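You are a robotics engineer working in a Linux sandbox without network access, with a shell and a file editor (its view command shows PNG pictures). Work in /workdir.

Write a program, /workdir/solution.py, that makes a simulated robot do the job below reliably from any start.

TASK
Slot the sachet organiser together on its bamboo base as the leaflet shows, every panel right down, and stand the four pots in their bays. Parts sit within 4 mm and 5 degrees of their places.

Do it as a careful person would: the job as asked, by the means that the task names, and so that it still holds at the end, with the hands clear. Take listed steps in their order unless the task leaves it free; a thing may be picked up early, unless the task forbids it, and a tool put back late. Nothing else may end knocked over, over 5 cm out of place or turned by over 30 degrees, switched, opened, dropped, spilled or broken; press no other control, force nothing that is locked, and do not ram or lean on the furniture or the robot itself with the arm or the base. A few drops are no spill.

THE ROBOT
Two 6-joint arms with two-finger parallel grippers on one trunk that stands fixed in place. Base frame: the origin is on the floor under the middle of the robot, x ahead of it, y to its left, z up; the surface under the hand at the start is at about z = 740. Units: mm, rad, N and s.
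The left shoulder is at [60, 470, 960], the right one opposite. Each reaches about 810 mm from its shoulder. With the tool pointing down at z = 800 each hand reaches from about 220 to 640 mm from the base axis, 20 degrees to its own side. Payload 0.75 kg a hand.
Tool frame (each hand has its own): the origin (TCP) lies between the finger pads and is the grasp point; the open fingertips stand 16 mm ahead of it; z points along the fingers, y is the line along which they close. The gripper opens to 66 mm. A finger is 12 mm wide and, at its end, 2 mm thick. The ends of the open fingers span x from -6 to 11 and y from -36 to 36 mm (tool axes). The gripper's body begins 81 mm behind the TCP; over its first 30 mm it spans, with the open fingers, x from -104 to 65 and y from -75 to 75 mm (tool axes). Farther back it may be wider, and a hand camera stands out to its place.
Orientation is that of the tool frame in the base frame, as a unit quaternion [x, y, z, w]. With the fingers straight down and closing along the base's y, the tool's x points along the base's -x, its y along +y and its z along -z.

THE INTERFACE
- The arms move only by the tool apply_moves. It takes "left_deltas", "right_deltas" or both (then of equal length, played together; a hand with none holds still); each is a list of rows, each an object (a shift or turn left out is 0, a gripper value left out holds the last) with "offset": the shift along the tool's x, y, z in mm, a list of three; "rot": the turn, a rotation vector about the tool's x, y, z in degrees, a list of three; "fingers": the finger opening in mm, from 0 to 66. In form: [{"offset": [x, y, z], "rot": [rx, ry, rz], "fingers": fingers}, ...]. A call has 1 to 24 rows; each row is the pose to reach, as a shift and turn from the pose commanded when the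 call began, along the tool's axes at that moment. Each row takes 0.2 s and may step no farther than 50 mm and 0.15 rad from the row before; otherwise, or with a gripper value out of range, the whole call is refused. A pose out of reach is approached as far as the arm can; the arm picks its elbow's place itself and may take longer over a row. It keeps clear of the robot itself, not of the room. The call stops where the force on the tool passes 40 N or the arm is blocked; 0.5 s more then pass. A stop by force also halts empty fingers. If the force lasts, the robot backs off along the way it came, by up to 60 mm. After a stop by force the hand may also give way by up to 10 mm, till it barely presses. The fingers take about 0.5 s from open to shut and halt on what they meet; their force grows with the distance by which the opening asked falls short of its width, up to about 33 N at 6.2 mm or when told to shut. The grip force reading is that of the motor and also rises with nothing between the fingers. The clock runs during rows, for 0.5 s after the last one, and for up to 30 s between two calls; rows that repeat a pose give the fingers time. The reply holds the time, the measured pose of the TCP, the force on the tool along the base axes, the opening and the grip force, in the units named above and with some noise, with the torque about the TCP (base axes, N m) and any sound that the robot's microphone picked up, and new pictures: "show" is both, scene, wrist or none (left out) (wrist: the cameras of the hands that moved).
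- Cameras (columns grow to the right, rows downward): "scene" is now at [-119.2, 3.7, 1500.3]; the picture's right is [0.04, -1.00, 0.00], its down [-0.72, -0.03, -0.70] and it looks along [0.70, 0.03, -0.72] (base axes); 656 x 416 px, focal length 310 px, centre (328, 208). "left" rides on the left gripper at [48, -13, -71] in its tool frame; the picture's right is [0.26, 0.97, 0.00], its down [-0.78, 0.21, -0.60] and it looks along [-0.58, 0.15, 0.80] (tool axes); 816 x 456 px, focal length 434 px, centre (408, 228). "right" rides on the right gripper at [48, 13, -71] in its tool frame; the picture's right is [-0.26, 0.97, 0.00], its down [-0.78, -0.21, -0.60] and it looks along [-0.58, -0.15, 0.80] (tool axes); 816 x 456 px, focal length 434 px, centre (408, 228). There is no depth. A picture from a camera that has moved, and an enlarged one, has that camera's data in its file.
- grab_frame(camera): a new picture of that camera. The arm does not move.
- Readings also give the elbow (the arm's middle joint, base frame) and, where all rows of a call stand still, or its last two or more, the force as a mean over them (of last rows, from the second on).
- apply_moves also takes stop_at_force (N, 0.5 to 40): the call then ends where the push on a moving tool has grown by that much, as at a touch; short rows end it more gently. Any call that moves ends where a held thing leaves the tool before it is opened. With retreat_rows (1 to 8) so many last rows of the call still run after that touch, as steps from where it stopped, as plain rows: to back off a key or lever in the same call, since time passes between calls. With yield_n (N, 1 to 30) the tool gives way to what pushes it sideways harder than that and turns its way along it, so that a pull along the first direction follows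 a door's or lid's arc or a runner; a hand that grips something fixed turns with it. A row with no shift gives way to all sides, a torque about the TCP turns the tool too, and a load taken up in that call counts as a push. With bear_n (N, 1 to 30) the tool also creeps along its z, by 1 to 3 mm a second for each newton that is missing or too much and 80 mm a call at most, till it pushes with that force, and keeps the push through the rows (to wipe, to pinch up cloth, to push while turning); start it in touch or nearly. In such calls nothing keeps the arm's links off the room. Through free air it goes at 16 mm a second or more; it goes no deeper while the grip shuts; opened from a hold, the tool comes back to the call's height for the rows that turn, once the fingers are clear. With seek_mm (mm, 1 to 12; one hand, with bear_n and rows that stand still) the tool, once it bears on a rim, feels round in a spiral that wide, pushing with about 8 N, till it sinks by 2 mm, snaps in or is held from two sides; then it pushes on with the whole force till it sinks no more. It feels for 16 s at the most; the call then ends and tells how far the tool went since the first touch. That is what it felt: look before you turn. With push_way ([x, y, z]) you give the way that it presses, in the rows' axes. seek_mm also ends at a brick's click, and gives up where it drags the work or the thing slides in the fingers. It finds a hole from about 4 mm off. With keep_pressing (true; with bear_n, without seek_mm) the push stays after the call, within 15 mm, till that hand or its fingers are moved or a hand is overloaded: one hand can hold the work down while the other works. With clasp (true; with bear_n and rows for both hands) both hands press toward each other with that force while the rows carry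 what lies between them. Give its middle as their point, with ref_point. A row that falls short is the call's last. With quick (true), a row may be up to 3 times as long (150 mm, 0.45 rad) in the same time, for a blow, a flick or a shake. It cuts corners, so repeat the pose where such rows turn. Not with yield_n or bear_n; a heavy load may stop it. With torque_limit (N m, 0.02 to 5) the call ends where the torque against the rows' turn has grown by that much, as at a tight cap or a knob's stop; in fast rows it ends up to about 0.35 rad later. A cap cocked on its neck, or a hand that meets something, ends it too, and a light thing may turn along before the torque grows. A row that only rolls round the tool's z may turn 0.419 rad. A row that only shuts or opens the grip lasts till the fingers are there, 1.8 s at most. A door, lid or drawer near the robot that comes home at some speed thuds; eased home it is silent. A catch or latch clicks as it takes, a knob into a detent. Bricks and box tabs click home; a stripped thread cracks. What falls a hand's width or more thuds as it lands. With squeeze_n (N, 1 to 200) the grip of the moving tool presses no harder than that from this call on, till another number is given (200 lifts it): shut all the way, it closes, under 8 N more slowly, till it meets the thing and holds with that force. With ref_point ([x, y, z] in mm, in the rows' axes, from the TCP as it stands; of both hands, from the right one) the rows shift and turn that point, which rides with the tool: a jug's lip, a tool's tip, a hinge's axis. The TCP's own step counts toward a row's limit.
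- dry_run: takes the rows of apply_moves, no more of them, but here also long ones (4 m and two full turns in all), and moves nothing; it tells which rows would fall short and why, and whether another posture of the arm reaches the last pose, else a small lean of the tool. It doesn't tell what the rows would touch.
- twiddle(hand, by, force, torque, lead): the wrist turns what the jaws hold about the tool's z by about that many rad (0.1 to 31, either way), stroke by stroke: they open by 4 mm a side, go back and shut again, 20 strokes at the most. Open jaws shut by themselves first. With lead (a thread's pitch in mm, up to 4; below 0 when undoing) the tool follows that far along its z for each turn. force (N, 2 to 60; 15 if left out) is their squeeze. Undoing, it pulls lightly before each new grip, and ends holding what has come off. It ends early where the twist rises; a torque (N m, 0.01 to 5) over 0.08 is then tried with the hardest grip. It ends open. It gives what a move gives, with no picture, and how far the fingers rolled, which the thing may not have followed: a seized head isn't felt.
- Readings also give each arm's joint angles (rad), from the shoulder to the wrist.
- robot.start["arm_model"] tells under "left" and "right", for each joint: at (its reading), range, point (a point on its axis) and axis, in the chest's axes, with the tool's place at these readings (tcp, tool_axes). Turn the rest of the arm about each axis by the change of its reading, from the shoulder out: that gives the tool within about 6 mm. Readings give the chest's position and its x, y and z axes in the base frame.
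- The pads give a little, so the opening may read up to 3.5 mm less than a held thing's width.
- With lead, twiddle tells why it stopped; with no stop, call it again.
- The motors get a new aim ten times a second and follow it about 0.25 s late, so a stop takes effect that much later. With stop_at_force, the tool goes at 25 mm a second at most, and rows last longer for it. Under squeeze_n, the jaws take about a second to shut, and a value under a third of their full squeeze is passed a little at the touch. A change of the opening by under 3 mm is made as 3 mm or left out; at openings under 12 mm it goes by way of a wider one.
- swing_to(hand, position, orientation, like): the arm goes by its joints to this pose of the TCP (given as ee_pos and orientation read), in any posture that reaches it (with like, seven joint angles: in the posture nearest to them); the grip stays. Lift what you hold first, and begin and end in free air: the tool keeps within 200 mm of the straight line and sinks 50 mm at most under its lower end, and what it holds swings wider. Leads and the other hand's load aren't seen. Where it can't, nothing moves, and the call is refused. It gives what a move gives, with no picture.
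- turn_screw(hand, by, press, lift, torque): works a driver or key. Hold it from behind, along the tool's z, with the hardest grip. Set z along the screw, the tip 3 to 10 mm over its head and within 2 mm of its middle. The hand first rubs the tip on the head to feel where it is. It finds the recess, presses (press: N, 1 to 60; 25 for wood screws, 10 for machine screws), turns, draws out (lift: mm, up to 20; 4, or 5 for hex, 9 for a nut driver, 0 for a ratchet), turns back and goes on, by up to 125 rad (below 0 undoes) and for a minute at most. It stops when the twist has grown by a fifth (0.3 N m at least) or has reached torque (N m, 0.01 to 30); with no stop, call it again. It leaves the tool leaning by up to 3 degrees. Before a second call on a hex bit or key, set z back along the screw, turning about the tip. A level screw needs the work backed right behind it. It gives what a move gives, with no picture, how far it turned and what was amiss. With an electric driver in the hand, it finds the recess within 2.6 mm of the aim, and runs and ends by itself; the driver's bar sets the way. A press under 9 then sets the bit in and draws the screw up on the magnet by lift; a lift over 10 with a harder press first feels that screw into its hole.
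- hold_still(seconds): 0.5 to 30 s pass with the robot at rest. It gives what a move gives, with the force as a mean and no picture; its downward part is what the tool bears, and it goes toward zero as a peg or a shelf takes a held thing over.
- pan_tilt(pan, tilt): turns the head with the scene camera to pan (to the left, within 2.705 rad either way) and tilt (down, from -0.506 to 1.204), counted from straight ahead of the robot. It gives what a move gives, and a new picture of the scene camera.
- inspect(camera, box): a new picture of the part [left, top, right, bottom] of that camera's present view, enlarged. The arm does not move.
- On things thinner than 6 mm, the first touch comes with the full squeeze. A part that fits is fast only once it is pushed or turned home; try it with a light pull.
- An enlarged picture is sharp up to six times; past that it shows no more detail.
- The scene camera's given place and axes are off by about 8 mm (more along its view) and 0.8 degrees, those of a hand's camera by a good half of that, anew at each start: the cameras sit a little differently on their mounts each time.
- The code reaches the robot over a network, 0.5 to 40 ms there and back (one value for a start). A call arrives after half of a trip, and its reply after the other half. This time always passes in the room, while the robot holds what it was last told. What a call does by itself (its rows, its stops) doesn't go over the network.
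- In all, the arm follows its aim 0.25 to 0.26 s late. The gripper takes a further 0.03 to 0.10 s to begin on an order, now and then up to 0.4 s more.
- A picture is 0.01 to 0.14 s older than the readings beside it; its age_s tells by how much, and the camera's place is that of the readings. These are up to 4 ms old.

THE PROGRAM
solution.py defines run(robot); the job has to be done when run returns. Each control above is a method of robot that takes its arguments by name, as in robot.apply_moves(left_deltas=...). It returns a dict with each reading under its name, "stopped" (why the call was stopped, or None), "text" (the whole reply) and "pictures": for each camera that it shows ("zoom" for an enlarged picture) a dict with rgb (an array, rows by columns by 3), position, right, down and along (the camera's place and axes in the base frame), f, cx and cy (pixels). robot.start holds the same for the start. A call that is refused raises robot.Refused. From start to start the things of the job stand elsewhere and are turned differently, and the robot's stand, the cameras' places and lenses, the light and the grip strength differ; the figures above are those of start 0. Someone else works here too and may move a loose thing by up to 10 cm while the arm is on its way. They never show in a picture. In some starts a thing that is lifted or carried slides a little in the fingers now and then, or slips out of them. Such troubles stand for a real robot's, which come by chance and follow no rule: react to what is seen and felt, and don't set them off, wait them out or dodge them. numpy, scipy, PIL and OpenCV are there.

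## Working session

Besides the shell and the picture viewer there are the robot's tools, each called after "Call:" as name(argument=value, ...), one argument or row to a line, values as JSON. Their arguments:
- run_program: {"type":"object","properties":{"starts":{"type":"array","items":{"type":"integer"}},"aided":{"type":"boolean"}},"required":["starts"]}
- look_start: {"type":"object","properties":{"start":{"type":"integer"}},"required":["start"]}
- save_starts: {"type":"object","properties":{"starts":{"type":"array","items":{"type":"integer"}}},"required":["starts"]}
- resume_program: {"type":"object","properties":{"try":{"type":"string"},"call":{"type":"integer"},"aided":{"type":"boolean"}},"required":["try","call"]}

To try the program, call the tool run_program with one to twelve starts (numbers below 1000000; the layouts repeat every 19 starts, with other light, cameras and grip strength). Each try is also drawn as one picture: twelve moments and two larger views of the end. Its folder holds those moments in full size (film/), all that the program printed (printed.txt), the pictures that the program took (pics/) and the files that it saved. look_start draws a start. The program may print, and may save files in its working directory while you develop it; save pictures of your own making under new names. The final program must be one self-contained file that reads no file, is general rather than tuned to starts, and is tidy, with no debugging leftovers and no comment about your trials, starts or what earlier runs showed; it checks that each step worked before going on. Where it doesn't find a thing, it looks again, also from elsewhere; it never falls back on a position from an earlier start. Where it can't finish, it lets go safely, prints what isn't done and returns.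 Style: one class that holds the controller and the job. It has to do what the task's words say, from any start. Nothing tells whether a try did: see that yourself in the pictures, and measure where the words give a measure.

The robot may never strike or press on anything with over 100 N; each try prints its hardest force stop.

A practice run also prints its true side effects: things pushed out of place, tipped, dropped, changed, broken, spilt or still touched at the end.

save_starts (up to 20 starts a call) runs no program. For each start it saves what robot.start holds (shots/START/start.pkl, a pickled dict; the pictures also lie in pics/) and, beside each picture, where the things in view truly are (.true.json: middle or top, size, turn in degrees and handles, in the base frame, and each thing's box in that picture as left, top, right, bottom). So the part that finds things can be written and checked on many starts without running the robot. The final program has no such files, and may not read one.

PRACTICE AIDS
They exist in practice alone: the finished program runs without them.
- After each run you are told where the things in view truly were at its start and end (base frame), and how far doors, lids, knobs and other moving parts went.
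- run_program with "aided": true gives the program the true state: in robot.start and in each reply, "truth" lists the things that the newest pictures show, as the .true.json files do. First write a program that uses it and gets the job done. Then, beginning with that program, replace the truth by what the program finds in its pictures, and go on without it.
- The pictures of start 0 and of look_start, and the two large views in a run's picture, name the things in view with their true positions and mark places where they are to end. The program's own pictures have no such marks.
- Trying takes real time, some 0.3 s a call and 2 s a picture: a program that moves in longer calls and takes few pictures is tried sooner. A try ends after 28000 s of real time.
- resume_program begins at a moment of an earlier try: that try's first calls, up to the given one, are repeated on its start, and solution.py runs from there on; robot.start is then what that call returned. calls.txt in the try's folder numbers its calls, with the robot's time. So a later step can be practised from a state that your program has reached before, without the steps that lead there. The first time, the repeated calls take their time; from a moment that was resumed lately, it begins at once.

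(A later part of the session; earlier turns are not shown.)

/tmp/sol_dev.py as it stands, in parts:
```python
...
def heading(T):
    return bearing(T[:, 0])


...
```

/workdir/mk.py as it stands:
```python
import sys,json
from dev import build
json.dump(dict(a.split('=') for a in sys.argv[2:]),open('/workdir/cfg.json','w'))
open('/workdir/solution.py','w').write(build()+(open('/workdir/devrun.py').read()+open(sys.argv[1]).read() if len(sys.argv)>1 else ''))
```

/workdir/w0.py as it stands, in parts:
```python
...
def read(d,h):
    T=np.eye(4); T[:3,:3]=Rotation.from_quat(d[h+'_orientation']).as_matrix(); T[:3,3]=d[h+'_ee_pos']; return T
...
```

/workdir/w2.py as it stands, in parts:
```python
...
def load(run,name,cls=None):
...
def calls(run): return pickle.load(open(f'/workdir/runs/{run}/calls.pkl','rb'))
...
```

```bash
cd /workdir; J=/tmp/bash_jobs.1000/23f1e95f2aca; cat $J/rc $J/stdout $J/stderr; ps aux | grep -c "t37.py"; cat t37.py; cat cfg.json
```

```text
0
13 47s [377. 129.] -92 l w55 0 c1.0|G@380,400 in103|l w55 0 c1.0|R@370,540 in93|r w55 20 c2.4|Y@320,40 in43|l w55 0 c1.0|Y@470,640 in108|l w57 0 c2.0|l w4 15 c0.2|l w4 15 c0.2|l w4 15 c0.3|l w4 15 c0.3|l w4 25 c1.5|r w4 35 c8.1|r w4 20 c6.5|r w4 20 c5.1|r w55 50 c8.2|l w55 20 c4.5|l w55 0 c1.0|l w55 0 c1.2
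14 38s [321. 124.] -90 l w55 0 c1.0|G@300,640 in78|l w55 0 c1.0|R@480,640 in113|r w55 20 c2.0|Y@270,40 in44|l w55 0 c1.0|Y@270,350 in46|l w57 0 c1.8|l w4 15 c0.3|l w4 15 c0.4|l w4 15 c0.4|l w4 15 c0.5|l w4 20 c1.2|r w4 35 c6.1|r w4 20 c5.0|r w4 20 c5.1|r w55 40 c7.1|l w55 10 c2.8|l w55 0 c1.1|l w55 0 c1.1
15 35s [435.  58.] -94 l w55 0 c1.0|G@420,360 in88|r w55 20 c3.1|R@380,-370 in54|r w55 20 c1.8|Y@380,-0 in51|l w55 20 c1.6|Y@450,490 in117|l w57 0 c3.9|l w4 15 c0.4|l w4 15 c0.4|l w4 25 c1.3|l w4 25 c3.3|l w4 35 c7.5|r w4 30 c7.2|r w4 20 c5.1|r w4 20 c2.2|r w55 50 c7.1|r w55 20 c6.0|l w55 20 c5.2|l w55 10 c3.4
16 42s [325. 101.] -91 l w55 0 c1.0|G@290,360 in62|l w55 0 c1.0|R@320,600 in92|r w55 10 c1.4|Y@290,0 in62|l w55 0 c1.1|Y@300,480 in72|l w57 0 c1.8|l w4 15 c0.4|l w4 15 c0.4|l w4 15 c0.4|l w4 15 c0.4|l w4 20 c1.6|r w4 35 c4.4|r w4 20 c3.5|r w4 20 c1.8|r w55 30 c6.8|l w55 10 c3.4|l w55 0 c1.1|l w55 0 c1.1
17 48s [385.  87.] -93 l w55 0 c1.0|G@380,590 in97|r w55 10 c1.7|R@480,-290 in194|r w55 20 c2.0|Y@360,10 in75|l w55 10 c1.4|Y@330,470 in46|l w57 0 c2.4|l w4 15 c0.2|l w4 15 c0.3|l w4 15 c0.3|l w4 20 c0.8|l w4 20 c3.4|r w4 35 c6.0|r w4 20 c4.9|r w4 20 c5.1|r w55 40 c7.3|r w55 20 c4.9|l w55 0 c1.8|l w55 0 c1.2
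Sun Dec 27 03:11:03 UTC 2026
1
from w2 import *
import glob,traceback
# whole job, dry, on the real surveyed states
fs=sorted(glob.glob('runs/01[678]_*/ck_prepared.pkl'),key=lambda f:int(f.split('start')[1].split('/')[0]))
for f in fs:
    if sys.argv[1:] and f.split('start')[1].split('/')[0] not in sys.argv[1:]: continue
    o=load(f.split('/')[1],'prepared',Dry); t=time.time(); o.take_stock=lambda:None
    try: o.work()
    except Exception as e: o.note('TROUBLE',traceback.format_exc()[-200:] if not isinstance(e,Trouble) else e)
    print(f.split('start')[1][:2],'%.0fs'%(time.time()-t),o.base.T[:2,3].round(),round(heading(o.base.T)),'|'.join(x.replace('grip ','').replace('tilt','') for x in o.out),flush=True)
{"moves": "5", "kinds": ""}
```

Call:
run_program(
  starts=[74,75,76,77,78,79,80,81],
  aided=true,
)

```text
start 74: the program ran to its end; ended at 1115 s after 705 calls; force stops 0; side effects: none; picture: runs/025_start74/film.png
truly, at the start (base frame, mm): organiser base middle [530.0, 102.0, 749.0], turned -85.0 degrees; organiser divider middle [497.0, 477.0, 800.0], turned -107.0 degrees; organiser divider middle [485.0, 440.0, 800.0], turned -107.0 degrees; organiser divider middle [474.0, 404.0, 800.0], turned -107.0 degrees; organiser divider middle [463.0, 368.0, 800.0], turned -107.0 degrees; organiser divider middle [452.0, 331.0, 800.0], turned -107.0 degrees; notched organiser wall middle [485.0, -105.0, 767.0], turned 0.0 degrees; low organiser wall middle [485.0, -185.0, 778.0], turned 0.0 degrees; tall organiser wall middle [485.0, -145.0, 790.0], turned 0.0 degrees; yellow sugar pot middle [621.0, -279.0, 799.0], turned -42.0 degrees; green tea pot middle [351.0, 122.0, 799.0], turned -70.0 degrees; blue coffee pot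 middle [405.0, -361.0, 799.0], turned -116.0 degrees; red straw pot middle [383.0, -18.0, 799.0], turned 100.0 degrees; wall holder middle [485.0, -145.0, 748.0], turned -90.0 degrees; divider holder middle [474.0, 404.0, 749.0], turned -107.0 degrees
truly, at the end (base frame, mm): organiser base middle [374.0, 96.0, 749.0], turned -88.0 degrees; organiser divider middle [377.0, -28.0, 800.0], turned -88.0 degrees; organiser divider middle [376.0, 34.0, 800.0], turned -88.0 degrees; organiser divider middle [374.0, 96.0, 800.0], turned -88.0 degrees; organiser divider middle [372.0, 158.0, 800.0], turned -88.0 degrees; organiser divider middle [371.0, 220.0, 800.0], turned -88.0 degrees; notched organiser wall middle [312.0, 94.0, 781.0], turned 92.0 degrees; low organiser wall middle [374.0, 96.0, 792.0], turned 91.0 degrees; tall organiser wall middle [436.0, 98.0, 804.0], turned 92.0 degrees; yellow sugar pot middle [403.0, 190.0, 817.0], turned -89.0 degrees; green tea pot middle [404.0, 127.0, 817.0], turned -88.0 degrees; blue coffee pot middle [407.0, 66.0, 817.0], turned 2.0 degrees; red straw pot middle [408.0, 6.0, 817.0], turned 2.0 degrees; divider holder middle [474.0, 404.0, 749.0], turned -107.0 degrees
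Mishap: the base is not seen where it should be.
Mishap: the base is not seen where it should be.
Mishap: the base is not seen where it should be.
Mishap: the base is not seen where it should be.
Mishap: the wall holder is not seen where it should be.
Mishap: the base is not seen where it should be.
The organiser is together and the pots stand in their bays.

start 75: the program ran to its end; ended at 1581 s after 1084 calls; force stops 0; side effects: none; picture: runs/025_start75/film.png
truly, at the start (base frame, mm): organiser base middle [484.0, 130.0, 749.0], turned -89.0 degrees; organiser divider middle [518.0, 490.0, 800.0], turned -114.0 degrees; organiser divider middle [503.0, 455.0, 800.0], turned -114.0 degrees; organiser divider middle [488.0, 420.0, 800.0], turned -114.0 degrees; organiser divider middle [472.0, 386.0, 800.0], turned -114.0 degrees; organiser divider middle [457.0, 351.0, 800.0], turned -114.0 degrees; notched organiser wall middle [406.0, -136.0, 767.0], turned 2.0 degrees; low organiser wall middle [409.0, -216.0, 778.0], turned 2.0 degrees; tall organiser wall middle [407.0, -176.0, 790.0], turned 2.0 degrees; yellow sugar pot middle [549.0, -350.0, 799.0], turned -97.0 degrees; green tea pot middle [345.0, 200.0, 799.0], turned -6.0 degrees; blue coffee pot middle [446.0, -346.0, 799.0], turned 140.0 degrees; red straw pot middle [307.0, -4.0, 799.0], turned -72.0 degrees; wall holder middle [407.0, -176.0, 748.0], turned -88.0 degrees; divider holder middle [488.0, 420.0, 749.0], turned -114.0 degrees; leaflet middle [761.0, 186.0, 873.0], turned -87.0 degrees
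truly, at the end (base frame, mm): organiser base middle [330.0, 79.0, 749.0], turned -93.0 degrees; organiser divider middle [324.0, -45.0, 800.0], turned -93.0 degrees; organiser divider middle [327.0, 17.0, 800.0], turned -93.0 degrees; organiser divider middle [330.0, 79.0, 800.0], turned -93.0 degrees; organiser divider middle [333.0, 141.0, 800.0], turned -93.0 degrees; organiser divider middle [336.0, 203.0, 800.0], turned -93.0 degrees; notched organiser wall middle [268.0, 82.0, 781.0], turned 87.0 degrees; low organiser wall middle [330.0, 79.0, 792.0], turned 87.0 degrees; tall organiser wall middle [392.0, 76.0, 804.0], turned 87.0 degrees; yellow sugar pot middle [364.0, 170.0, 817.0], turned -93.0 degrees; green tea pot middle [362.0, 108.0, 817.0], turned -93.0 degrees; blue coffee pot middle [358.0, 47.0, 817.0], turned 177.0 degrees; red straw pot middle [356.0, -15.0, 817.0], turned -93.0 degrees; divider holder middle [487.0, 420.0, 749.0], turned -114.0 degrees
Mishap: the right arm was stopped: stopped in row 9 (right hand): the held thing left the tool; the commanded pose is now the measured one.
Mishap: the yellow pot is not seen where it should be.
Mishap: the wall holder is not seen where it should be.
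Mishap: the tall wall catches on its way down.
Mishap: the tall wall does not go down.
Mishap: the left arm was stopped: row 1 steps farther than a row can; nothing moved.
Mishap: the tall wall is not right down.
Mishap: the tall wall does not go down.
Mishap: the tall wall catches on its way down.
Mishap: the tall wall does not go down.
The organiser is together and the pots stand in their bays.

start 76: the program ran to its end; ended at 941 s after 631 calls; force stops 0; side effects: none; picture: runs/025_start76/film.png
truly, at the start (base frame, mm): organiser base middle [453.0, 147.0, 749.0], turned -83.0 degrees; organiser divider middle [483.0, 497.0, 800.0], turned -86.0 degrees; organiser divider middle [485.0, 459.0, 800.0], turned -86.0 degrees; organiser divider middle [487.0, 421.0, 800.0], turned -86.0 degrees; organiser divider middle [490.0, 383.0, 800.0], turned -86.0 degrees; organiser divider middle [492.0, 345.0, 800.0], turned -86.0 degrees; notched organiser wall middle [435.0, -105.0, 767.0], turned 0.0 degrees; low organiser wall middle [435.0, -185.0, 778.0], turned 0.0 degrees; tall organiser wall middle [435.0, -145.0, 790.0], turned 0.0 degrees; yellow sugar pot middle [476.0, -358.0, 799.0], turned 63.0 degrees; green tea pot middle [301.0, 203.0, 799.0], turned -95.0 degrees; blue coffee pot middle [368.0, -274.0, 799.0], turned 91.0 degrees; red straw pot middle [298.0, -32.0, 799.0], turned -17.0 degrees; wall holder middle [435.0, -145.0, 748.0], turned -90.0 degrees; divider holder middle [487.0, 421.0, 749.0], turned -86.0 degrees; leaflet middle [727.0, 16.0, 873.0], turned -93.0 degrees
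truly, at the end (base frame, mm): organiser base middle [328.0, 95.0, 749.0], turned -92.0 degrees; organiser divider middle [323.0, -29.0, 800.0], turned -92.0 degrees; organiser divider middle [325.0, 33.0, 800.0], turned -92.0 degrees; organiser divider middle [327.0, 95.0, 800.0], turned -92.0 degrees; organiser divider middle [329.0, 157.0, 800.0], turned -92.0 degrees; organiser divider middle [332.0, 219.0, 800.0], turned -92.0 degrees; notched organiser wall middle [265.0, 97.0, 781.0], turned -92.0 degrees; low organiser wall middle [327.0, 95.0, 792.0], turned 88.0 degrees; tall organiser wall middle [389.0, 93.0, 804.0], turned 88.0 degrees; yellow sugar pot middle [362.0, 188.0, 817.0], turned 178.0 degrees; green tea pot middle [359.0, 125.0, 817.0], turned 178.0 degrees; blue coffee pot middle [357.0, 64.0, 817.0], turned 179.0 degrees; red straw pot middle [354.0, 0.0, 817.0], turned -92.0 degrees; divider holder middle [487.0, 421.0, 749.0], turned -86.0 degrees
Mishap: the divider holder is not seen where it should be.
Mishap: the divider holder is not seen where it should be.
Mishap: the blue pot is not seen where it should be.
Mishap: the blue pot is not seen where it should be.
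The organiser is together and the pots stand in their bays.

start 77: the program ran to its end; ended at 911 s after 610 calls; force stops 0; side effects: none; picture: runs/025_start77/film.png
truly, at the start (base frame, mm): organiser base middle [477.0, 37.0, 749.0], turned -89.0 degrees; organiser divider middle [552.0, 411.0, 800.0], turned -124.0 degrees; organiser divider middle [531.0, 379.0, 800.0], turned -124.0 degrees; organiser divider middle [510.0, 348.0, 800.0], turned -124.0 degrees; organiser divider middle [488.0, 316.0, 800.0], turned -124.0 degrees; organiser divider middle [467.0, 285.0, 800.0], turned -124.0 degrees; notched organiser wall middle [508.0, -197.0, 767.0], turned -19.0 degrees; low organiser wall middle [483.0, -272.0, 778.0], turned -19.0 degrees; tall organiser wall middle [496.0, -235.0, 790.0], turned -19.0 degrees; yellow sugar pot middle [572.0, -436.0, 799.0], turned 94.0 degrees; green tea pot middle [335.0, 173.0, 799.0], turned 0.0 degrees; blue coffee pot middle [468.0, -470.0, 799.0], turned 48.0 degrees; red straw pot middle [334.0, 9.0, 799.0], turned 128.0 degrees; wall holder middle [496.0, -235.0, 748.0], turned -109.0 degrees; divider holder middle [510.0, 348.0, 749.0], turned -124.0 degrees
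truly, at the end (base frame, mm): organiser base middle [410.0, 52.0, 749.0], turned -109.0 degrees; organiser divider middle [369.0, -65.0, 800.0], turned -109.0 degrees; organiser divider middle [389.0, -7.0, 800.0], turned -109.0 degrees; organiser divider middle [410.0, 52.0, 800.0], turned -109.0 degrees; organiser divider middle [431.0, 110.0, 800.0], turned -109.0 degrees; organiser divider middle [451.0, 169.0, 800.0], turned -109.0 degrees; notched organiser wall middle [352.0, 72.0, 781.0], turned 71.0 degrees; low organiser wall middle [410.0, 52.0, 792.0], turned 71.0 degrees; tall organiser wall middle [468.0, 32.0, 804.0], turned 71.0 degrees; yellow sugar pot middle [471.0, 129.0, 817.0], turned 71.0 degrees; green tea pot middle [450.0, 70.0, 817.0], turned -109.0 degrees; blue coffee pot middle [429.0, 14.0, 817.0], turned 71.0 degrees; red straw pot middle [409.0, -47.0, 817.0], turned 161.0 degrees
Mishap: the green pot is not seen where it should be.
Mishap: the divider holder is not seen where it should be.
Mishap: the wall holder is not seen where it should be.
Mishap: the wall holder is not seen where it should be.
Mishap: the green pot is not seen where it should be.
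The organiser is together and the pots stand in their bays.

start 78: the program ran to its end; ended at 917 s after 618 calls; force stops 0; side effects: none; picture: runs/025_start78/film.png
truly, at the start (base frame, mm): organiser base middle [521.0, 94.0, 749.0], turned -78.0 degrees; organiser divider middle [409.0, 495.0, 800.0], turned -77.0 degrees; organiser divider middle [418.0, 458.0, 800.0], turned -77.0 degrees; organiser divider middle [427.0, 421.0, 800.0], turned -77.0 degrees; organiser divider middle [435.0, 384.0, 800.0], turned -77.0 degrees; organiser divider middle [444.0, 347.0, 800.0], turned -77.0 degrees; notched organiser wall middle [555.0, -124.0, 767.0], turned 2.0 degrees; low organiser wall middle [558.0, -204.0, 778.0], turned 2.0 degrees; tall organiser wall middle [557.0, -164.0, 790.0], turned 2.0 degrees; yellow sugar pot middle [545.0, -309.0, 799.0], turned 74.0 degrees; green tea pot middle [333.0, 192.0, 799.0], turned -99.0 degrees; blue coffee pot middle [410.0, -377.0, 799.0], turned -151.0 degrees; red straw pot middle [347.0, 98.0, 799.0], turned -63.0 degrees; divider holder middle [427.0, 421.0, 749.0], turned -77.0 degrees
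truly, at the end (base frame, mm): organiser base middle [395.0, 81.0, 749.0], turned -102.0 degrees; organiser divider middle [369.0, -40.0, 800.0], turned -102.0 degrees; organiser divider middle [382.0, 20.0, 800.0], turned -102.0 degrees; organiser divider middle [395.0, 81.0, 800.0], turned -102.0 degrees; organiser divider middle [408.0, 142.0, 800.0], turned -102.0 degrees; organiser divider middle [421.0, 202.0, 800.0], turned -102.0 degrees; notched organiser wall middle [334.0, 94.0, 781.0], turned 78.0 degrees; low organiser wall middle [395.0, 81.0, 792.0], turned 78.0 degrees; tall organiser wall middle [455.0, 68.0, 804.0], turned 78.0 degrees; yellow sugar pot middle [443.0, 164.0, 817.0], turned 78.0 degrees; green tea pot middle [433.0, 104.0, 817.0], turned 168.0 degrees; blue coffee pot middle [420.0, 45.0, 817.0], turned -12.0 degrees; red straw pot middle [406.0, -15.0, 817.0], turned -12.0 degrees; divider holder middle [427.0, 421.0, 749.0], turned -77.0 degrees
Mishap: the wall holder is not seen where it should be.
Mishap: the base is not seen where it should be.
The organiser is together and the pots stand in their bays.

start 79: the program ran to its end; ended at 942 s after 631 calls; force stops 0; side effects: none; picture: runs/025_start79/film.png
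truly, at the start (base frame, mm): organiser base middle [489.0, 161.0, 749.0], turned -94.0 degrees; organiser divider middle [529.0, 558.0, 800.0], turned -81.0 degrees; organiser divider middle [535.0, 521.0, 800.0], turned -81.0 degrees; organiser divider middle [541.0, 483.0, 800.0], turned -81.0 degrees; organiser divider middle [546.0, 445.0, 800.0], turned -81.0 degrees; organiser divider middle [552.0, 408.0, 800.0], turned -81.0 degrees; notched organiser wall middle [527.0, -68.0, 767.0], turned 6.0 degrees; low organiser wall middle [536.0, -148.0, 778.0], turned 6.0 degrees; tall organiser wall middle [532.0, -108.0, 790.0], turned 6.0 degrees; yellow sugar pot middle [589.0, -250.0, 799.0], turned 24.0 degrees; green tea pot middle [330.0, 157.0, 799.0], turned -162.0 degrees; blue coffee pot middle [456.0, -288.0, 799.0], turned -127.0 degrees; red straw pot middle [326.0, 25.0, 799.0], turned 55.0 degrees
truly, at the end (base frame, mm): organiser base middle [377.0, 124.0, 749.0], turned -92.0 degrees; organiser divider middle [372.0, -1.0, 800.0], turned -92.0 degrees; organiser divider middle [375.0, 62.0, 800.0], turned -93.0 degrees; organiser divider middle [377.0, 123.0, 800.0], turned -92.0 degrees; organiser divider middle [380.0, 185.0, 800.0], turned -92.0 degrees; organiser divider middle [382.0, 247.0, 800.0], turned -92.0 degrees; notched organiser wall middle [315.0, 126.0, 781.0], turned 88.0 degrees; low organiser wall middle [377.0, 123.0, 792.0], turned 88.0 degrees; tall organiser wall middle [439.0, 121.0, 804.0], turned 88.0 degrees; yellow sugar pot middle [413.0, 213.0, 817.0], turned -3.0 degrees; green tea pot middle [410.0, 152.0, 817.0], turned 178.0 degrees; blue coffee pot middle [408.0, 92.0, 817.0], turned 178.0 degrees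; red straw pot middle [406.0, 28.0, 817.0], turned -2.0 degrees
Mishap: the red pot is not seen where it should be.
Mishap: the base is not seen where it should be.
Mishap: the base is not seen where it should be.
The organiser is together and the pots stand in their bays.

start 80: the program ran to its end; ended at 891 s after 582 calls; force stops 0; side effects: none; picture: runs/025_start80/film.png
truly, at the start (base frame, mm): organiser base middle [492.0, 23.0, 749.0], turned -59.0 degrees; organiser divider middle [439.0, 399.0, 800.0], turned -106.0 degrees; organiser divider middle [428.0, 363.0, 800.0], turned -106.0 degrees; organiser divider middle [418.0, 326.0, 800.0], turned -106.0 degrees; organiser divider middle [407.0, 290.0, 800.0], turned -106.0 degrees; organiser divider middle [396.0, 253.0, 800.0], turned -106.0 degrees; notched organiser wall middle [434.0, -225.0, 767.0], turned -3.0 degrees; low organiser wall middle [429.0, -305.0, 778.0], turned -3.0 degrees; tall organiser wall middle [431.0, -265.0, 790.0], turned -3.0 degrees; yellow sugar pot middle [599.0, -410.0, 799.0], turned 174.0 degrees; green tea pot middle [289.0, 14.0, 799.0], turned -36.0 degrees; blue coffee pot middle [460.0, -481.0, 799.0], turned 16.0 degrees; red straw pot middle [293.0, -120.0, 799.0], turned -162.0 degrees; wall holder middle [431.0, -265.0, 748.0], turned -93.0 degrees; divider holder middle [418.0, 326.0, 749.0], turned -106.0 degrees
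truly, at the end (base frame, mm): organiser base middle [362.0, 54.0, 749.0], turned -106.0 degrees; organiser divider middle [328.0, -65.0, 800.0], turned -106.0 degrees; organiser divider middle [346.0, -6.0, 800.0], turned -106.0 degrees; organiser divider middle [363.0, 54.0, 800.0], turned -106.0 degrees; organiser divider middle [380.0, 113.0, 800.0], turned -106.0 degrees; organiser divider middle [397.0, 173.0, 800.0], turned -106.0 degrees; notched organiser wall middle [303.0, 71.0, 781.0], turned 74.0 degrees; low organiser wall middle [363.0, 54.0, 793.0], turned -106.0 degrees; tall organiser wall middle [422.0, 37.0, 804.0], turned 74.0 degrees; yellow sugar pot middle [417.0, 135.0, 817.0], turned 164.0 degrees; green tea pot middle [400.0, 74.0, 817.0], turned -106.0 degrees; blue coffee pot middle [80.0, -667.0, 27.0], turned 147.0 degrees; red straw pot middle [368.0, -44.0, 817.0], turned -106.0 degrees; divider holder middle [418.0, 326.0, 749.0], turned -106.0 degrees
Mishap: the wall holder is not seen where it should be.
Mishap: the base is not seen where it should be.
Mishap: the right arm was stopped: stopped in row 14 (right hand): the held thing left the tool; the commanded pose is now the measured one.
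Mishap: the green pot is not seen where it should be.
Mishap: the green pot is not seen where it should be.
Not in place: blue pot.

start 81: the program ran to its end; ended at 1024 s after 666 calls; force stops 0; side effects: none; picture: runs/025_start81/film.png
truly, at the start (base frame, mm): organiser base middle [440.0, 86.0, 749.0], turned -86.0 degrees; organiser divider middle [556.0, 454.0, 800.0], turned -115.0 degrees; organiser divider middle [539.0, 420.0, 800.0], turned -115.0 degrees; organiser divider middle [523.0, 385.0, 800.0], turned -115.0 degrees; organiser divider middle [507.0, 351.0, 800.0], turned -115.0 degrees; organiser divider middle [490.0, 317.0, 800.0], turned -115.0 degrees; notched organiser wall middle [405.0, -109.0, 767.0], turned 0.0 degrees; low organiser wall middle [405.0, -189.0, 778.0], turned 0.0 degrees; tall organiser wall middle [405.0, -149.0, 790.0], turned 0.0 degrees; yellow sugar pot middle [600.0, -328.0, 799.0], turned 75.0 degrees; green tea pot middle [351.0, 284.0, 799.0], turned 180.0 degrees; blue coffee pot middle [444.0, -312.0, 799.0], turned 10.0 degrees; red straw pot middle [293.0, 20.0, 799.0], turned 156.0 degrees; wall holder middle [405.0, -149.0, 748.0], turned -90.0 degrees; divider holder middle [523.0, 385.0, 749.0], turned -115.0 degrees
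truly, at the end (base frame, mm): organiser base middle [333.0, 100.0, 749.0], turned -92.0 degrees; organiser divider middle [328.0, -24.0, 800.0], turned -92.0 degrees; organiser divider middle [330.0, 38.0, 800.0], turned -92.0 degrees; organiser divider middle [333.0, 100.0, 800.0], turned -92.0 degrees; organiser divider middle [335.0, 162.0, 800.0], turned -92.0 degrees; organiser divider middle [338.0, 224.0, 800.0], turned -92.0 degrees; notched organiser wall middle [271.0, 102.0, 781.0], turned 88.0 degrees; low organiser wall middle [333.0, 100.0, 792.0], turned 88.0 degrees; tall organiser wall middle [395.0, 97.0, 804.0], turned 88.0 degrees; yellow sugar pot middle [368.0, 191.0, 817.0], turned 177.0 degrees; green tea pot middle [366.0, 128.0, 817.0], turned 88.0 degrees; blue coffee pot middle [363.0, 67.0, 817.0], turned 178.0 degrees; red straw pot middle [359.0, 4.0, 817.0], turned 88.0 degrees
Mishap: the base is not seen where it should be.
Mishap: the base is not seen where it should be.
Mishap: the base is not seen where it should be.
Mishap: the base is not seen where it should be.
Mishap: the blue pot is not seen where it should be.
The organiser is together and the pots stand in their bays.
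```

```bash
cd /workdir && grep -n -B8 -A14 "left the tool" runs/025_start80/log.txt | cut -c1-220; cat > ta.py <<'E'
from w2 import *
import sys
C=calls(sys.argv[1]); a,b=int(sys.argv[2]),int(sys.argv[3])
for n,k,kw,r in C:
    if a<=n<=b:
        rows=kw.get('left_deltas') or kw.get('right_deltas'); h='left' if 'left_deltas' in kw or kw.get('hand')=='left' else 'right'
        if k=='inspect': continue
        print(n,k,h[0],len(rows) if rows else '',np.round(rows[-1]['offset']+rows[-1]['rot']) if rows else '','|',np.round(r[h+'_ee_pos']),r[h+'_finger_gap'],r[h+'_contact_force'],(r.get('stopped') or '')[:50],[l for l in r['text'].split('\n') if 'sound' in l or 'heard' in l or 'thud' in l])
E
```

```text
173-[409 621s] TROUBLE Trouble('the base is not seen where it should be') at ['put_in', 'put_in', 'put_in', 'sight', 'sight', 'sight', 'look', 'look']
174-[409 621s] checkpoint trouble2
175-[409 621s] STOCK
176-[417 640s] find base True fits 2 [-23.1 -32.8 -76.5] 0.80
177-[418 640s] find divider holder True fits 1 [ 0.  -0.1 -0.2] 1.00
178-[419 640s] find wall holder True fits 1 [-0.2  0.3  0.5] 0.99
179-[420 640s] find green pot True fits 1 [ 0.   0.  -0.1] 1.00
180-[421 640s] find red pot True fits 1 [-0.   0.   0.6] 0.90
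181:[423 646s] TROUBLE Trouble('the right arm was stopped: stopped in row 14 (right hand): the held thing left the tool; the commanded pose is now the measured one') at ['arrange', 'shift_pot', 'travel', 'follow', 'drive
182-[423 646s] checkpoint trouble3
183-[423 646s] STOCK
184-[424 648s] LOSE blue pot
185-[428 654s] find base True fits 1 [-0.  0. -0.] 0.81
186-[429 654s] find divider holder True fits 1 [0. 0. 0.] 1.00
187-[430 654s] find wall holder True fits 1 [ 0.1  0.  -0.3] 0.99
188-[431 654s] find green pot True fits 1 [-0. -0. -0.] 1.00
189-[432 654s] find red pot True fits 1 [ 0.  -0.  -0.2] 0.90
190-[443 675s] checkpoint views1
191-[443 675s] RECOGNISE blue pot False blue_pot 0.00/5 model [ 707.5 -503.2 1027.5] tilt 68 truth blue coffee pot [80.0, -667.0, 27.0] yaw 147.0 tilt 90
192-[445 675s] PUT green pot
193-[445 675s] checkpoint put12
194-[446 688s] TAKE green pot left w55 tilt 10 tips [ 0.  0. 99.] cost 3.2
195-[446 688s] TROUBLE model moved green pot [-46.1 -41.9]
```

```bash
cd /workdir && grep -n "PUT tall" runs/025_start75/log.txt | head -2; awk '/PUT tall/{c++} c>=1' runs/025_start75/log.txt | grep -v "checkpoint\|find \|STOCK" | head -90 | cut -c1-175
```

```text
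118:[330 524s] PUT tall wall
134:[348 548s] PUT tall wall
[330 524s] PUT tall wall
[331 530s] TAKE tall wall right w4 tilt 30 tips [-14.   0.  67.] cost 3.6
[331 530s] TROUBLE model moved wall holder [28.6 18.3]
[335 534s] look-WIDE wall h [0. 0. 0. 0. 0. 0.] r 0.0/0.0 | 0.97/103 0.94/151 min 0.94
[335 534s] grip right tall wall 19.9 0.0
[335 534s] TROUBLE Trouble('the wall holder is not seen where it should be') at ['put_in', 'put_in', 'put_in', 'take', 'grip', 'grip', 'approach', 'approach', 'locate', 'look'
[348 548s] PUT tall wall
[349 554s] TAKE tall wall right w4 tilt 30 tips [14. -0. 67.] cost 4.5
[349 554s] TROUBLE model moved wall holder [38.3  7.4]
[354 563s] look wall h [  6.2  -2.    0.    0.    0.  -11.9] r 2.1/4.7 | 0.57/157 0.86/187 min 0.24
[357 568s] grip right tall wall 3.1 32.4
[363 582s] look-WIDE base [ 0.   0.1  0.   0.   0.  -0.1] tall w [-16.2   0.5  -1.5   1.5  -2.8  -1. ] l 1.9/3.0 r 1.9/3.6 | 0.74/321 0.55/481 min 0.55
[363 582s]   sight tall wall 112.2 [-21.5   1.3 111.1  11.    4.5  -0.2] [[0.1, -0.6, 0.9]]
[364 586s]   settle 0 [ 0.6 -0.4 -2.1  0.6  0.2 -3. ]
[368 588s] look base [ 0.   0.1  0.   0.   0.  -0.3] tall w [0.1 0.  0.  0.2 1.5 0.5] l 1.2/2.4 r 0.7/0.7 | 0.76/388 0.51/514 min 0.51
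[368 588s]   sight tall wall 80.6 [-0.4  0.4 80.4  1.5  0.7  1.9] [[0.5, 2.0, 1.7]]
[369 592s]   settle 0 [-0.2 -0.9 -0.8 -0.2 -0.6 -1.3]
[373 594s] look base [-0.2  0.1  0.   0.   0.  -0.7] tall w [ -2.3  -0.1  -0.4  -1.9 -10.7   0.3] l 0.6/0.5 r 1.0/1.5 | 0.76/432 0.57/421 min 0.57
[373 594s]   sight tall wall 45.0 [-7.5  1.  44.8  0.1  0.7 -0. ] [[0.3, 0.7, 8.2]]
[377 597s] look base [ 0.2 -0.   0.   0.   0.   0.6] tall w [ 4.   0.1  0.   1.6  0.2 -0.4] l 0.9/1.0 r 0.5/0.6 | 0.76/410 0.58/458 min 0.58
[377 597s]   sight tall wall 59.5 [-3.2  0.6 59.3  3.8 -0.7  0.9] [[1.0, -0.9, -5.3]]
[378 599s]   settle 0 [ 0.4  0.1 -2.1  0.4 -0.7 -1.2]
[382 601s] look base [-0.1 -0.   0.   0.   0.  -0.1] tall w [ 0.7 -0.5 -0.8 -3.9 -5.7  3.3] l 0.9/1.4 r 0.3/2.6 | 0.84/409 0.56/454 min 0.56
[382 601s]   sight tall wall 45.9 [-2.8  1.7 44.9  2.8  4.   2.8] [[-0.9, 0.2, 9.5]]
[386 604s] look base [ 0.1 -0.1  0.   0.   0.   0.5] tall w [ 0.2  0.5  0.   3.4 -0.5 -1.6] l 0.6/1.6 r 0.4/1.7 | 0.86/408 0.52/460 min 0.52
[386 604s]   sight tall wall 58.8 [-2.4  2.  58.7  5.4  0.1  3.7] [[0.2, -0.2, -5.8]]
[390 610s]   settle 3 [ 0.3 -0.9  0.3  0.3 -0.7  0.9]
[394 612s] look base [-0.1  0.2  0.   0.   0.  -0.3] tall w [ 1.7 -0.4  0.4 -2.  -7.2 -0. ] l 0.4/1.2 r 1.0/2.8 | 0.78/408 0.65/428 min 0.62
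[394 612s]   sight tall wall 46.1 [-3.3  0.9 45.1  0.6  4.1  0.2] [[-1.0, -2.0, 8.6]]
[398 614s] look base [ 0.  -0.1  0.   0.   0.  -0.3] tall w [-0.6  0.4 -0.1  3.   0.  -0.8] l 0.2/0.5 r 0.8/2.4 | 0.80/408 0.58/459 min 0.58
[398 614s]   sight tall wall 59.7 [-3.6  1.1 59.3  4.9  1.5  0.1] [[-0.4, -0.7, -5.2]]
[399 617s]   settle 0 [ 0.3 -0.1 -1.9  0.3 -0.2 -1.3]
[403 619s] look base [-0.2  0.2  0.   0.   0.  -0.4] tall w [ 1.3 -0.3 -0.3 -2.7 -7.2 -0.7] l 0.3/0.7 r 0.8/2.4 | 0.72/440 0.67/424 min 0.67
[403 619s]   sight tall wall 46.2 [-2.6  0.7 45.2  2.3  4.  -0.1] [[-1.8, -2.7, 8.5]]
[407 622s] look base [ 0.2 -0.2  0.   0.   0.   0.2] tall w [-0.3  0.5 -0.2  3.1 -0.6  0.1] l 0.4/1.1 r 0.4/2.0 | 0.77/408 0.57/454 min 0.57
[407 622s]   sight tall wall 59.3 [-2.   1.2 59.1  5.4  0.8 -0.1] [[-0.8, -1.0, -5.2]]
[407 622s] TROUBLE Trouble('the tall wall catches on its way down') at ['put_in', 'put_in', 'put_in', 'lower_in', 'pass_ledge']
[421 639s] PUT tall wall
[421 639s] HANDOVER right tall wall
[425 651s] SWING 0.4 [-0.8  0.3 -0.3 -2.3 -3.8  0.3]
[425 651s] TAKE tall wall left w4 tilt 36 tips [-76.   0.  67.] cost 6.5
[429 658s] look tall w [ -1.5   0.4  -0.9  -0.4 -13.7  -3.6] l 0.9/1.6 | 0.64/270 min 0.64
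[433 664s] grip left tall wall 3.6 34.0
[443 684s] look base [ 0.2  0.2  0.   0.   0.  -1.3] tall w [ 0.8  0.2  1.7  1.6  8.  -0.3] l 0.5/1.7 r 2.5/2.6 | 0.82/422 0.55/536 min 0.55
[443 684s]   sight tall wall 109.7 [ -0.3   1.6 107.4   1.4   9.5   1.2] [[6.7, -4.1, -0.3]]
[445 688s]   settle 1 [-0.6  0.7 -1.8 -0.6 -0.3 -1.2]
[449 690s] look base [ 0.1 -0.2  0.   0.   0.   0.5] tall w [-3.4  0.3  0.2  1.7  3.4  2.9] l 0.8/1.6 r 0.5/1.5 | 0.83/465 0.56/533 min 0.56
[449 690s]   sight tall wall 81.1 [-5.2  0.1 80.  -2.   4.7  4.3] [[-0.7, 0.4, 0.9]]
[452 696s]   settle 2 [-0.8  0.4 -2.4 -0.8 -0.8 -1.2]
[456 698s] look base [0.2 0.4 0.  0.  0.  0.2] tall w [ -0.8  -1.8  -2.3 -13.8   7.3  -4.2] l 0.8/4.9 r 0.7/2.3 | 0.81/550 0.52/505 min 0.52
[456 698s]   sight tall wall 46.0 [ 1.9  0.3 45.6 -8.  -1.3 -2.2] [[-3.6, 2.6, 15.5]]
[460 700s] look base [-0.1 -0.2  0.   0.   0.  -0.4] tall w [-7.5  1.3  0.1  8.5  0.9  2.2] l 0.2/3.2 r 0.8/2.2 | 0.81/502 0.64/450 min 0.64
[460 700s]   sight tall wall 59.5 [-5.1  0.2 59.1 -7.3  1.3  0.3] [[-0.8, 0.3, -0.3]]
[463 705s]   settle 2 [ 0.2 -0.4 -0.7  0.2  0.2 -0.4]
[467 707s] look base [0.1 0.4 0.  0.  0.  0.2] tall w [-6.6 -0.6 -1.  -4.8  9.   0.3] l 0.8/1.9 r 0.5/0.9 | 0.75/527 0.85/413 min 0.70
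[467 707s]   sight tall wall 45.4 [-0.8  0.5 45.1 -2.7 -1.2 -1.2] [[-2.3, -0.2, 12.7]]
[471 710s] look base [-0.1 -0.2  0.   0.   0.  -0.2] tall w [ 0.4  0.5  0.1  4.2 -0.6 -0. ] l 0.7/2.4 r 0.3/0.8 | 0.80/499 0.76/479 min 0.74
[471 710s]   sight tall wall 60.5 [-2.2  0.4 59.5 -2.3  4.1 -0.9] [[-0.4, 0.5, -0.2]]
[474 714s]   settle 2 [ 0.7  0.8 -0.8  0.7  0.1 -0.5]
[478 717s] look base [-0.2  0.6  0.   0.   0.  -1.1] tall w [-0.2 -0.1 -0.5 -0.5  0.2 -1.1] l 0.6/1.8 r 1.0/1.6 | 0.75/493 0.76/477 min 0.63
[478 717s]   sight tall wall 33.9 [-0.8  0.2 33.  -0.9  3.5 -1.2] [[0.8, -2.0, 1.7]]
[482 720s] look-WIDE base [ 0.3 -0.5  0.   0.   0.   1.1] tall w [ -3.6  -4.8  -4.7 -22.5  44.5 -19.5] l 2.8/1.7 r 1.1/0.6 | 0.81/482 0.76/476 min 0.24
[482 720s]   sight tall wall 28.6 [  2.1   3.7  23.7  -6.5  20.2 -17.6] [[-8.8, 10.6, 34.9]]
[482 720s] TROUBLE Trouble('the tall wall does not go down') at ['put_in', 'put_in', 'put_in']
[484 726s] TROUBLE in stock Trouble('the left arm was stopped: row 1 steps farther than a row can; nothing moved') at ['get_clear', 'lift', 'glide', 'glide', 'follow', 'drive'
[496 743s] PUT tall wall
[496 743s] HANDOVER left tall wall
[500 758s] SWING 3.7 [ -3.9  -0.2   2.6 -31.7 -19.    1.2]
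[500 758s] TAKE tall wall right w4 tilt 39 tips [76. -0. 67.] cost 5.4
[504 764s] look tall w [-10.3   0.   -0.5  -1.4  19.7   6.8] r 0.7/1.7 | 0.73/329 min 0.73
[509 772s] grip right tall wall 3.1 33.0
[519 792s] look base [-0.2  0.2  0.   0.   0.  -0.5] tall w [ 3.1  0.5 -1.7  2.9 -6.5  0.5] l 2.1/2.1 r 2.1/2.1 | 0.80/396 0.83/533 min 0.08
[519 792s]   sight tall wall 105.1 [  2.3  -1.8 103.    4.6  -8.5   3.5] [[7.9, 9.6, 0.1]]
[521 795s]   settle 1 [-0.6 -0.6 -0.7 -0.6  0.5 -1.7]
[525 797s] look base [-0.   0.1  0.   0.   0.   0.2] tall w [ 0.3  0.4  0.5  2.8 -1.8 -0.9] l 0.8/2.4 r 1.3/2.6 | 0.79/431 0.81/539 min 0.06
[525 797s]   sight tall wall 80.1 [ 0.2  0.4 80.   2.9 -0.5 -0.1] [[0.7, 1.2, 1.8]]
[526 800s]   settle 0 [-0.2  0.5 -1.  -0.2 -0.3 -1.6]
[530 802s] look base [-0.   0.1  0.   0.   0.   1.2] tall w [ 0.8 -0.4 -0.9 -3.5 -1.1 -1. ] l 0.8/1.5 r 0.7/3.0 | 0.76/453 0.82/459 min 0.09
[530 802s]   sight tall wall 34.2 [ 0.1  0.1 34.1 -4.1  0.5  0.1] [[0.7, 2.1, 2.1]]
[534 806s] look base [-0.2  0.2  0.   0.   0.  -1.5] tall w [-0.6 -0.6 -0.3 -3.1  2.4  2.3] l 1.0/1.0 r 1.0/4.9 | 0.76/373 0.69/429 min 0.06
[534 806s]   sight tall wall 3.8 [-0.9  0.5  3.1 -1.7  2.6 -0.2] [[-1.5, -3.9, 10.1]]
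[540 812s] look base [ 0.2 -0.3  0.   0.   0.  -0.4] tall w [ 0.1  0.   0.1  4.6 11.   0.1] l 0.1/0.6 r 1.0/4.3 | 0.76/412 0.78/476 min 0.08
[540 812s]   sight tall wall 6.5 [-0.8  0.6  3.2  3.  13.6 -0.2] []
[540 812s] TROUBLE Trouble('the tall wall is not right down') at ['put_in', 'put_in', 'put_in']
[555 827s] PUT tall wall
[556 833s] TAKE tall wall left w4 tilt 4 tips [-22.   0.  67.] cost 1.5
[560 839s] look base [ 0. -0.  0.  0.  0. -0.] l 1.0/5.1 | 0.81/549 0.83/72 min 0.03
[562 842s] grip left tall wall 3.1 33.1
[567 848s] look base [-0.1 -0.1  0.   0.   0.   1. ] tall w [ 0.3  0.1  1.4  1.7 -2.2  2.6] l 1.2/2.3 r 1.6/4.4 | 0.82/500 0.84/520 min 0.05
[567 848s]   sight tall wall 106.0 [  0.9  -0.3 105.8  -0.6  -0.6  -0.1] [[5.9, -8.9, -1.3]]
```

```bash
cd /workdir && python3 mk.py && python3 - <<'E'
import ast,re,collections
s=open('solution.py').read(); t=ast.parse(s)
words=collections.Counter(re.findall(r'\w+',s))
for n in ast.walk(t):
    if isinstance(n,ast.FunctionDef):
        if words[n.name]<2: print('unused fn',n.name)
        args=[a.arg for a in n.args.args]; used={x.id for x in ast.walk(n) if isinstance(x,ast.Name) and isinstance(x.ctx,ast.Load)}
        stored={x.id for x in ast.walk(n) if isinstance(x,ast.Name) and isinstance(x.ctx,ast.Store)}
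        for a in set(args)|stored:
            if a not in used and a not in('_',): print('unused',n.name,a)
for n in t.body:
    if isinstance(n,ast.Assign):
        for x in ast.walk(n.targets[0]):
            if isinstance(x,ast.Name) and words[x.id]<2: print('unused const',x.id)
attrs=collections.Counter(x.attr for x in ast.walk(t) if isinstance(x,ast.Attribute) and isinstance(x.ctx,ast.Load))
for x in ast.walk(t):
    if isinstance(x,ast.Attribute) and isinstance(x.ctx,ast.Store) and not attrs[x.attr]: print('attr never read',x.attr)
    if isinstance(x,ast.Call) and getattr(x.func,'id','')=='Record':
        for k in x.keywords:
            if not attrs[k.arg]: print('field never read',k.arg)
print([n.name for n in ast.walk(t) if isinstance(n,ast.FunctionDef) and not ast.get_docstring(n)])
for i,l in enumerate(s.split('\n')):
    if len(l)>120: print(i+1,len(l),l.strip()[:60])
E
python3 -m pyflakes --version; python3 -m pycodestyle --version
```

```text
unused fn __init__
unused joints_for self
unused within_reach self
unused stand_upright self
attr never read groups
['from_twist', 'to_twist', 'inverse', 'transform', 'heading', 'bearing', 'run', '__init__', 'board', 'panel_shape', 'divider_top', 'divider_shape', 'wall_shape', 'pot_shape', 'node', 'place_of', 'rides_on', 'as_view', 'camera_pose', 'chroma', 'new_hand', 'jacobian', 'take_reading', 'reachable', 'set_fingers', 'new_camera', 'present_hold', 'holder_of', 'goals_of', 'room_for_base', 'bay_effort', 'stands_on_table', 'has_hold', 'stand_upright', 'prepare', 'ring', 'rate', 'guesses', 'residuals', 'room', 'tips_at', 'bycatch', 'near', 'tool', 'fitted', 'about_middle', 'awkwardness']
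1276 121 return spread(shift, shift, yaw=shift / 2) if self.stands_on
1685 122 offers += [(hold, hold.cost + 6 + self.detour(taker, hold, w
1692 121 cost = self.strain(giver, [T @ given.T, T @ self.backed_off(
1796 121 urgent = [part for part in waiting if self.holder_of(part)] 
python3.13: No module named pyflakes
python3.13: No module named pycodestyle
```

```bash
cd /workdir && cat lay.py | head -30; python3 - <<'E'
from w2 import *
import glob
fs={}
for f in sorted(glob.glob('runs/0*/ck_prepared.pkl')):
    if int(f[5:8])>=21 or int(f.split('start')[1].split('/')[0])%19 not in fs: fs[int(f.split('start')[1].split('/')[0])%19]=f
for k,f in sorted(fs.items()):
    o=load(f.split('/')[1],'prepared')
    print('%2d'%k,'tab %3.0f %4.0f %2.0f'%(o.table.T[0,3]-350,o.table.T[1,3],heading(o.table.T)),*['%s %3.0f %4.0f %4.0f|'%(t.name[0],*t.T[:2,3],heading(t.T)) for t in o.boards],*['%s %3.0f %4.0f'%(t.name[0],*t.T[:2,3]) for t in o.pots])
E
```

```text
import json,numpy as np
def layout(s):
    T={}
    for c in ['scene','left','right']:
        ts=json.load(open(f'/workdir/shots/{s}/pics/000_{c}.true.json'))['things']
        for n in set(t['name'] for t in ts):
            if n not in T: T[n]=[t for t in ts if t['name']==n]
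    return T
if __name__=='__main__':
  SL=np.array([60,470]);SR=np.array([60,-470])
  for s in range(19):
    T=layout(s); b=T['organiser base'][0]; c=np.array(b['centre'][:2]); a=np.radians(b['yaw']); ex=np.array([np.cos(a),np.sin(a)]); ey=np.array([-ex[1],ex[0]])
    d=lambda p:'%3d/%3d'%(np.linalg.norm(p-SL),np.linalg.norm(p-SR))
    print(s,c,b['yaw'],'slots',' '.join(d(c+ex*k*62) for k in range(-2,3)),'| bays',' '.join(d(c+ex*(k+.5)*62+ey*31) for k in range(-2,2)),'| div',d(np.array(T['organiser divider'][-1]['centre'][:2])),'wall',d(np.array(T['notched organiser wall'][0]['centre'][:2])),'pots',*[d(np.array(T[n][0]['centre'][:2])) for n in T if 'pot' in n and n[0] in 'ry'], T.get('leaflet',[{}])[0].get('centre'))
 0 tab 231  111  1 b 454  157  -83| d 485  433  -85| w 440 -136  -89| y 485 -349 g 301  210 b 376 -267 r 302  -25
 1 tab 282   44  0 b 480   29  -89| d 511  341 -123| w 500 -242 -108| y 578 -444 g 338  165 b 475 -479 r 337    1
 2 tab 277  102  1 b 519   95  -77| d 420  421  -76| w 559 -163  -87| y 550 -308 g 330  191 b 415 -379 r 345   97
 3 tab 279  147  0 b 489  158  -94| d 540  482  -81| w 531 -111  -84| y 591 -254 g 330  155 b 456 -292 r 326   22
 4 tab 236   14  1 b 498   37  -58| d 421  341 -106| w 440 -252  -93| y 611 -396 g 296   26 b 471 -469 r 301 -108
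 5 tab 233  112  1 b 444   97  -85| d 523  398 -115| w 412 -139  -89| y 611 -316 g 352  294 b 454 -301 r 298   29
 6 tab 281  108  1 b 541  126  -76| d 478  421  -93| w 537 -138  -86| y 686 -280 g 341  204 b 381 -348 r 368    8
 7 tab 280  159  0 b 535  186  -84| d 510  474  -94| w 553  -68  -90| y 642 -225 g 364  275 b 465 -218 r 367  180
 8 tab 317   87 -1 b 523  107  -86| d 595  394  -77| w 557 -158  -84| y 637 -334 g 366  141 b 393 -332 r 357  -19
 9 tab 281   96 -0 b 553  102  -86| d 611  401 -109| w 499 -158  -80| y 590 -310 g 360  147 b 447 -338 r 395   -9
10 tab 232   48 -0 b 479   48  -92| d 546  372  -98| w 418 -214  -97| y 526 -395 g 335  157 b 374 -413 r 329  -59
11 tab 240    9  1 b 499   14  -82| d 382  294  -87| w 425 -230  -91| y 648 -393 g 330   74 b 532 -423 r 315 -113
12 tab 293   55  1 b 542   52  -77| d 528  341 -108| w 502 -191  -89| y 517 -313 g 362  196 b 379 -315 r 356    2
13 tab 273  171  1 b 543  190  -83| d 545  468  -83| w 497 -100  -95| y 616 -265 g 352  311 b 425 -243 r 391  143
14 tab 237  149  0 b 462  150  -90| d 425  466 -106| w 445 -111  -87| y 570 -229 g 328  205 b 473 -269 r 306   59
15 tab 335   46 -0 b 561   48  -90| d 597  329 -107| w 528 -199  -87| y 648 -405 g 415  135 b 501 -409 r 423   44
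16 tab 234   88  0 b 492  114  -99| d 466  424  -88| w 494 -148  -94| y 467 -313 g 323  264 b 333 -305 r 309  111
17 tab 266  114  1 b 517  116  -84| d 456  418 -106| w 476 -132  -89| y 616 -265 g 338  133 b 401 -352 r 373   -7
18 tab 231   95  0 b 485  127  -89| d 489  417 -114| w 409 -181  -88| y 553 -355 g 347  197 b 449 -351 r 309   -8
```

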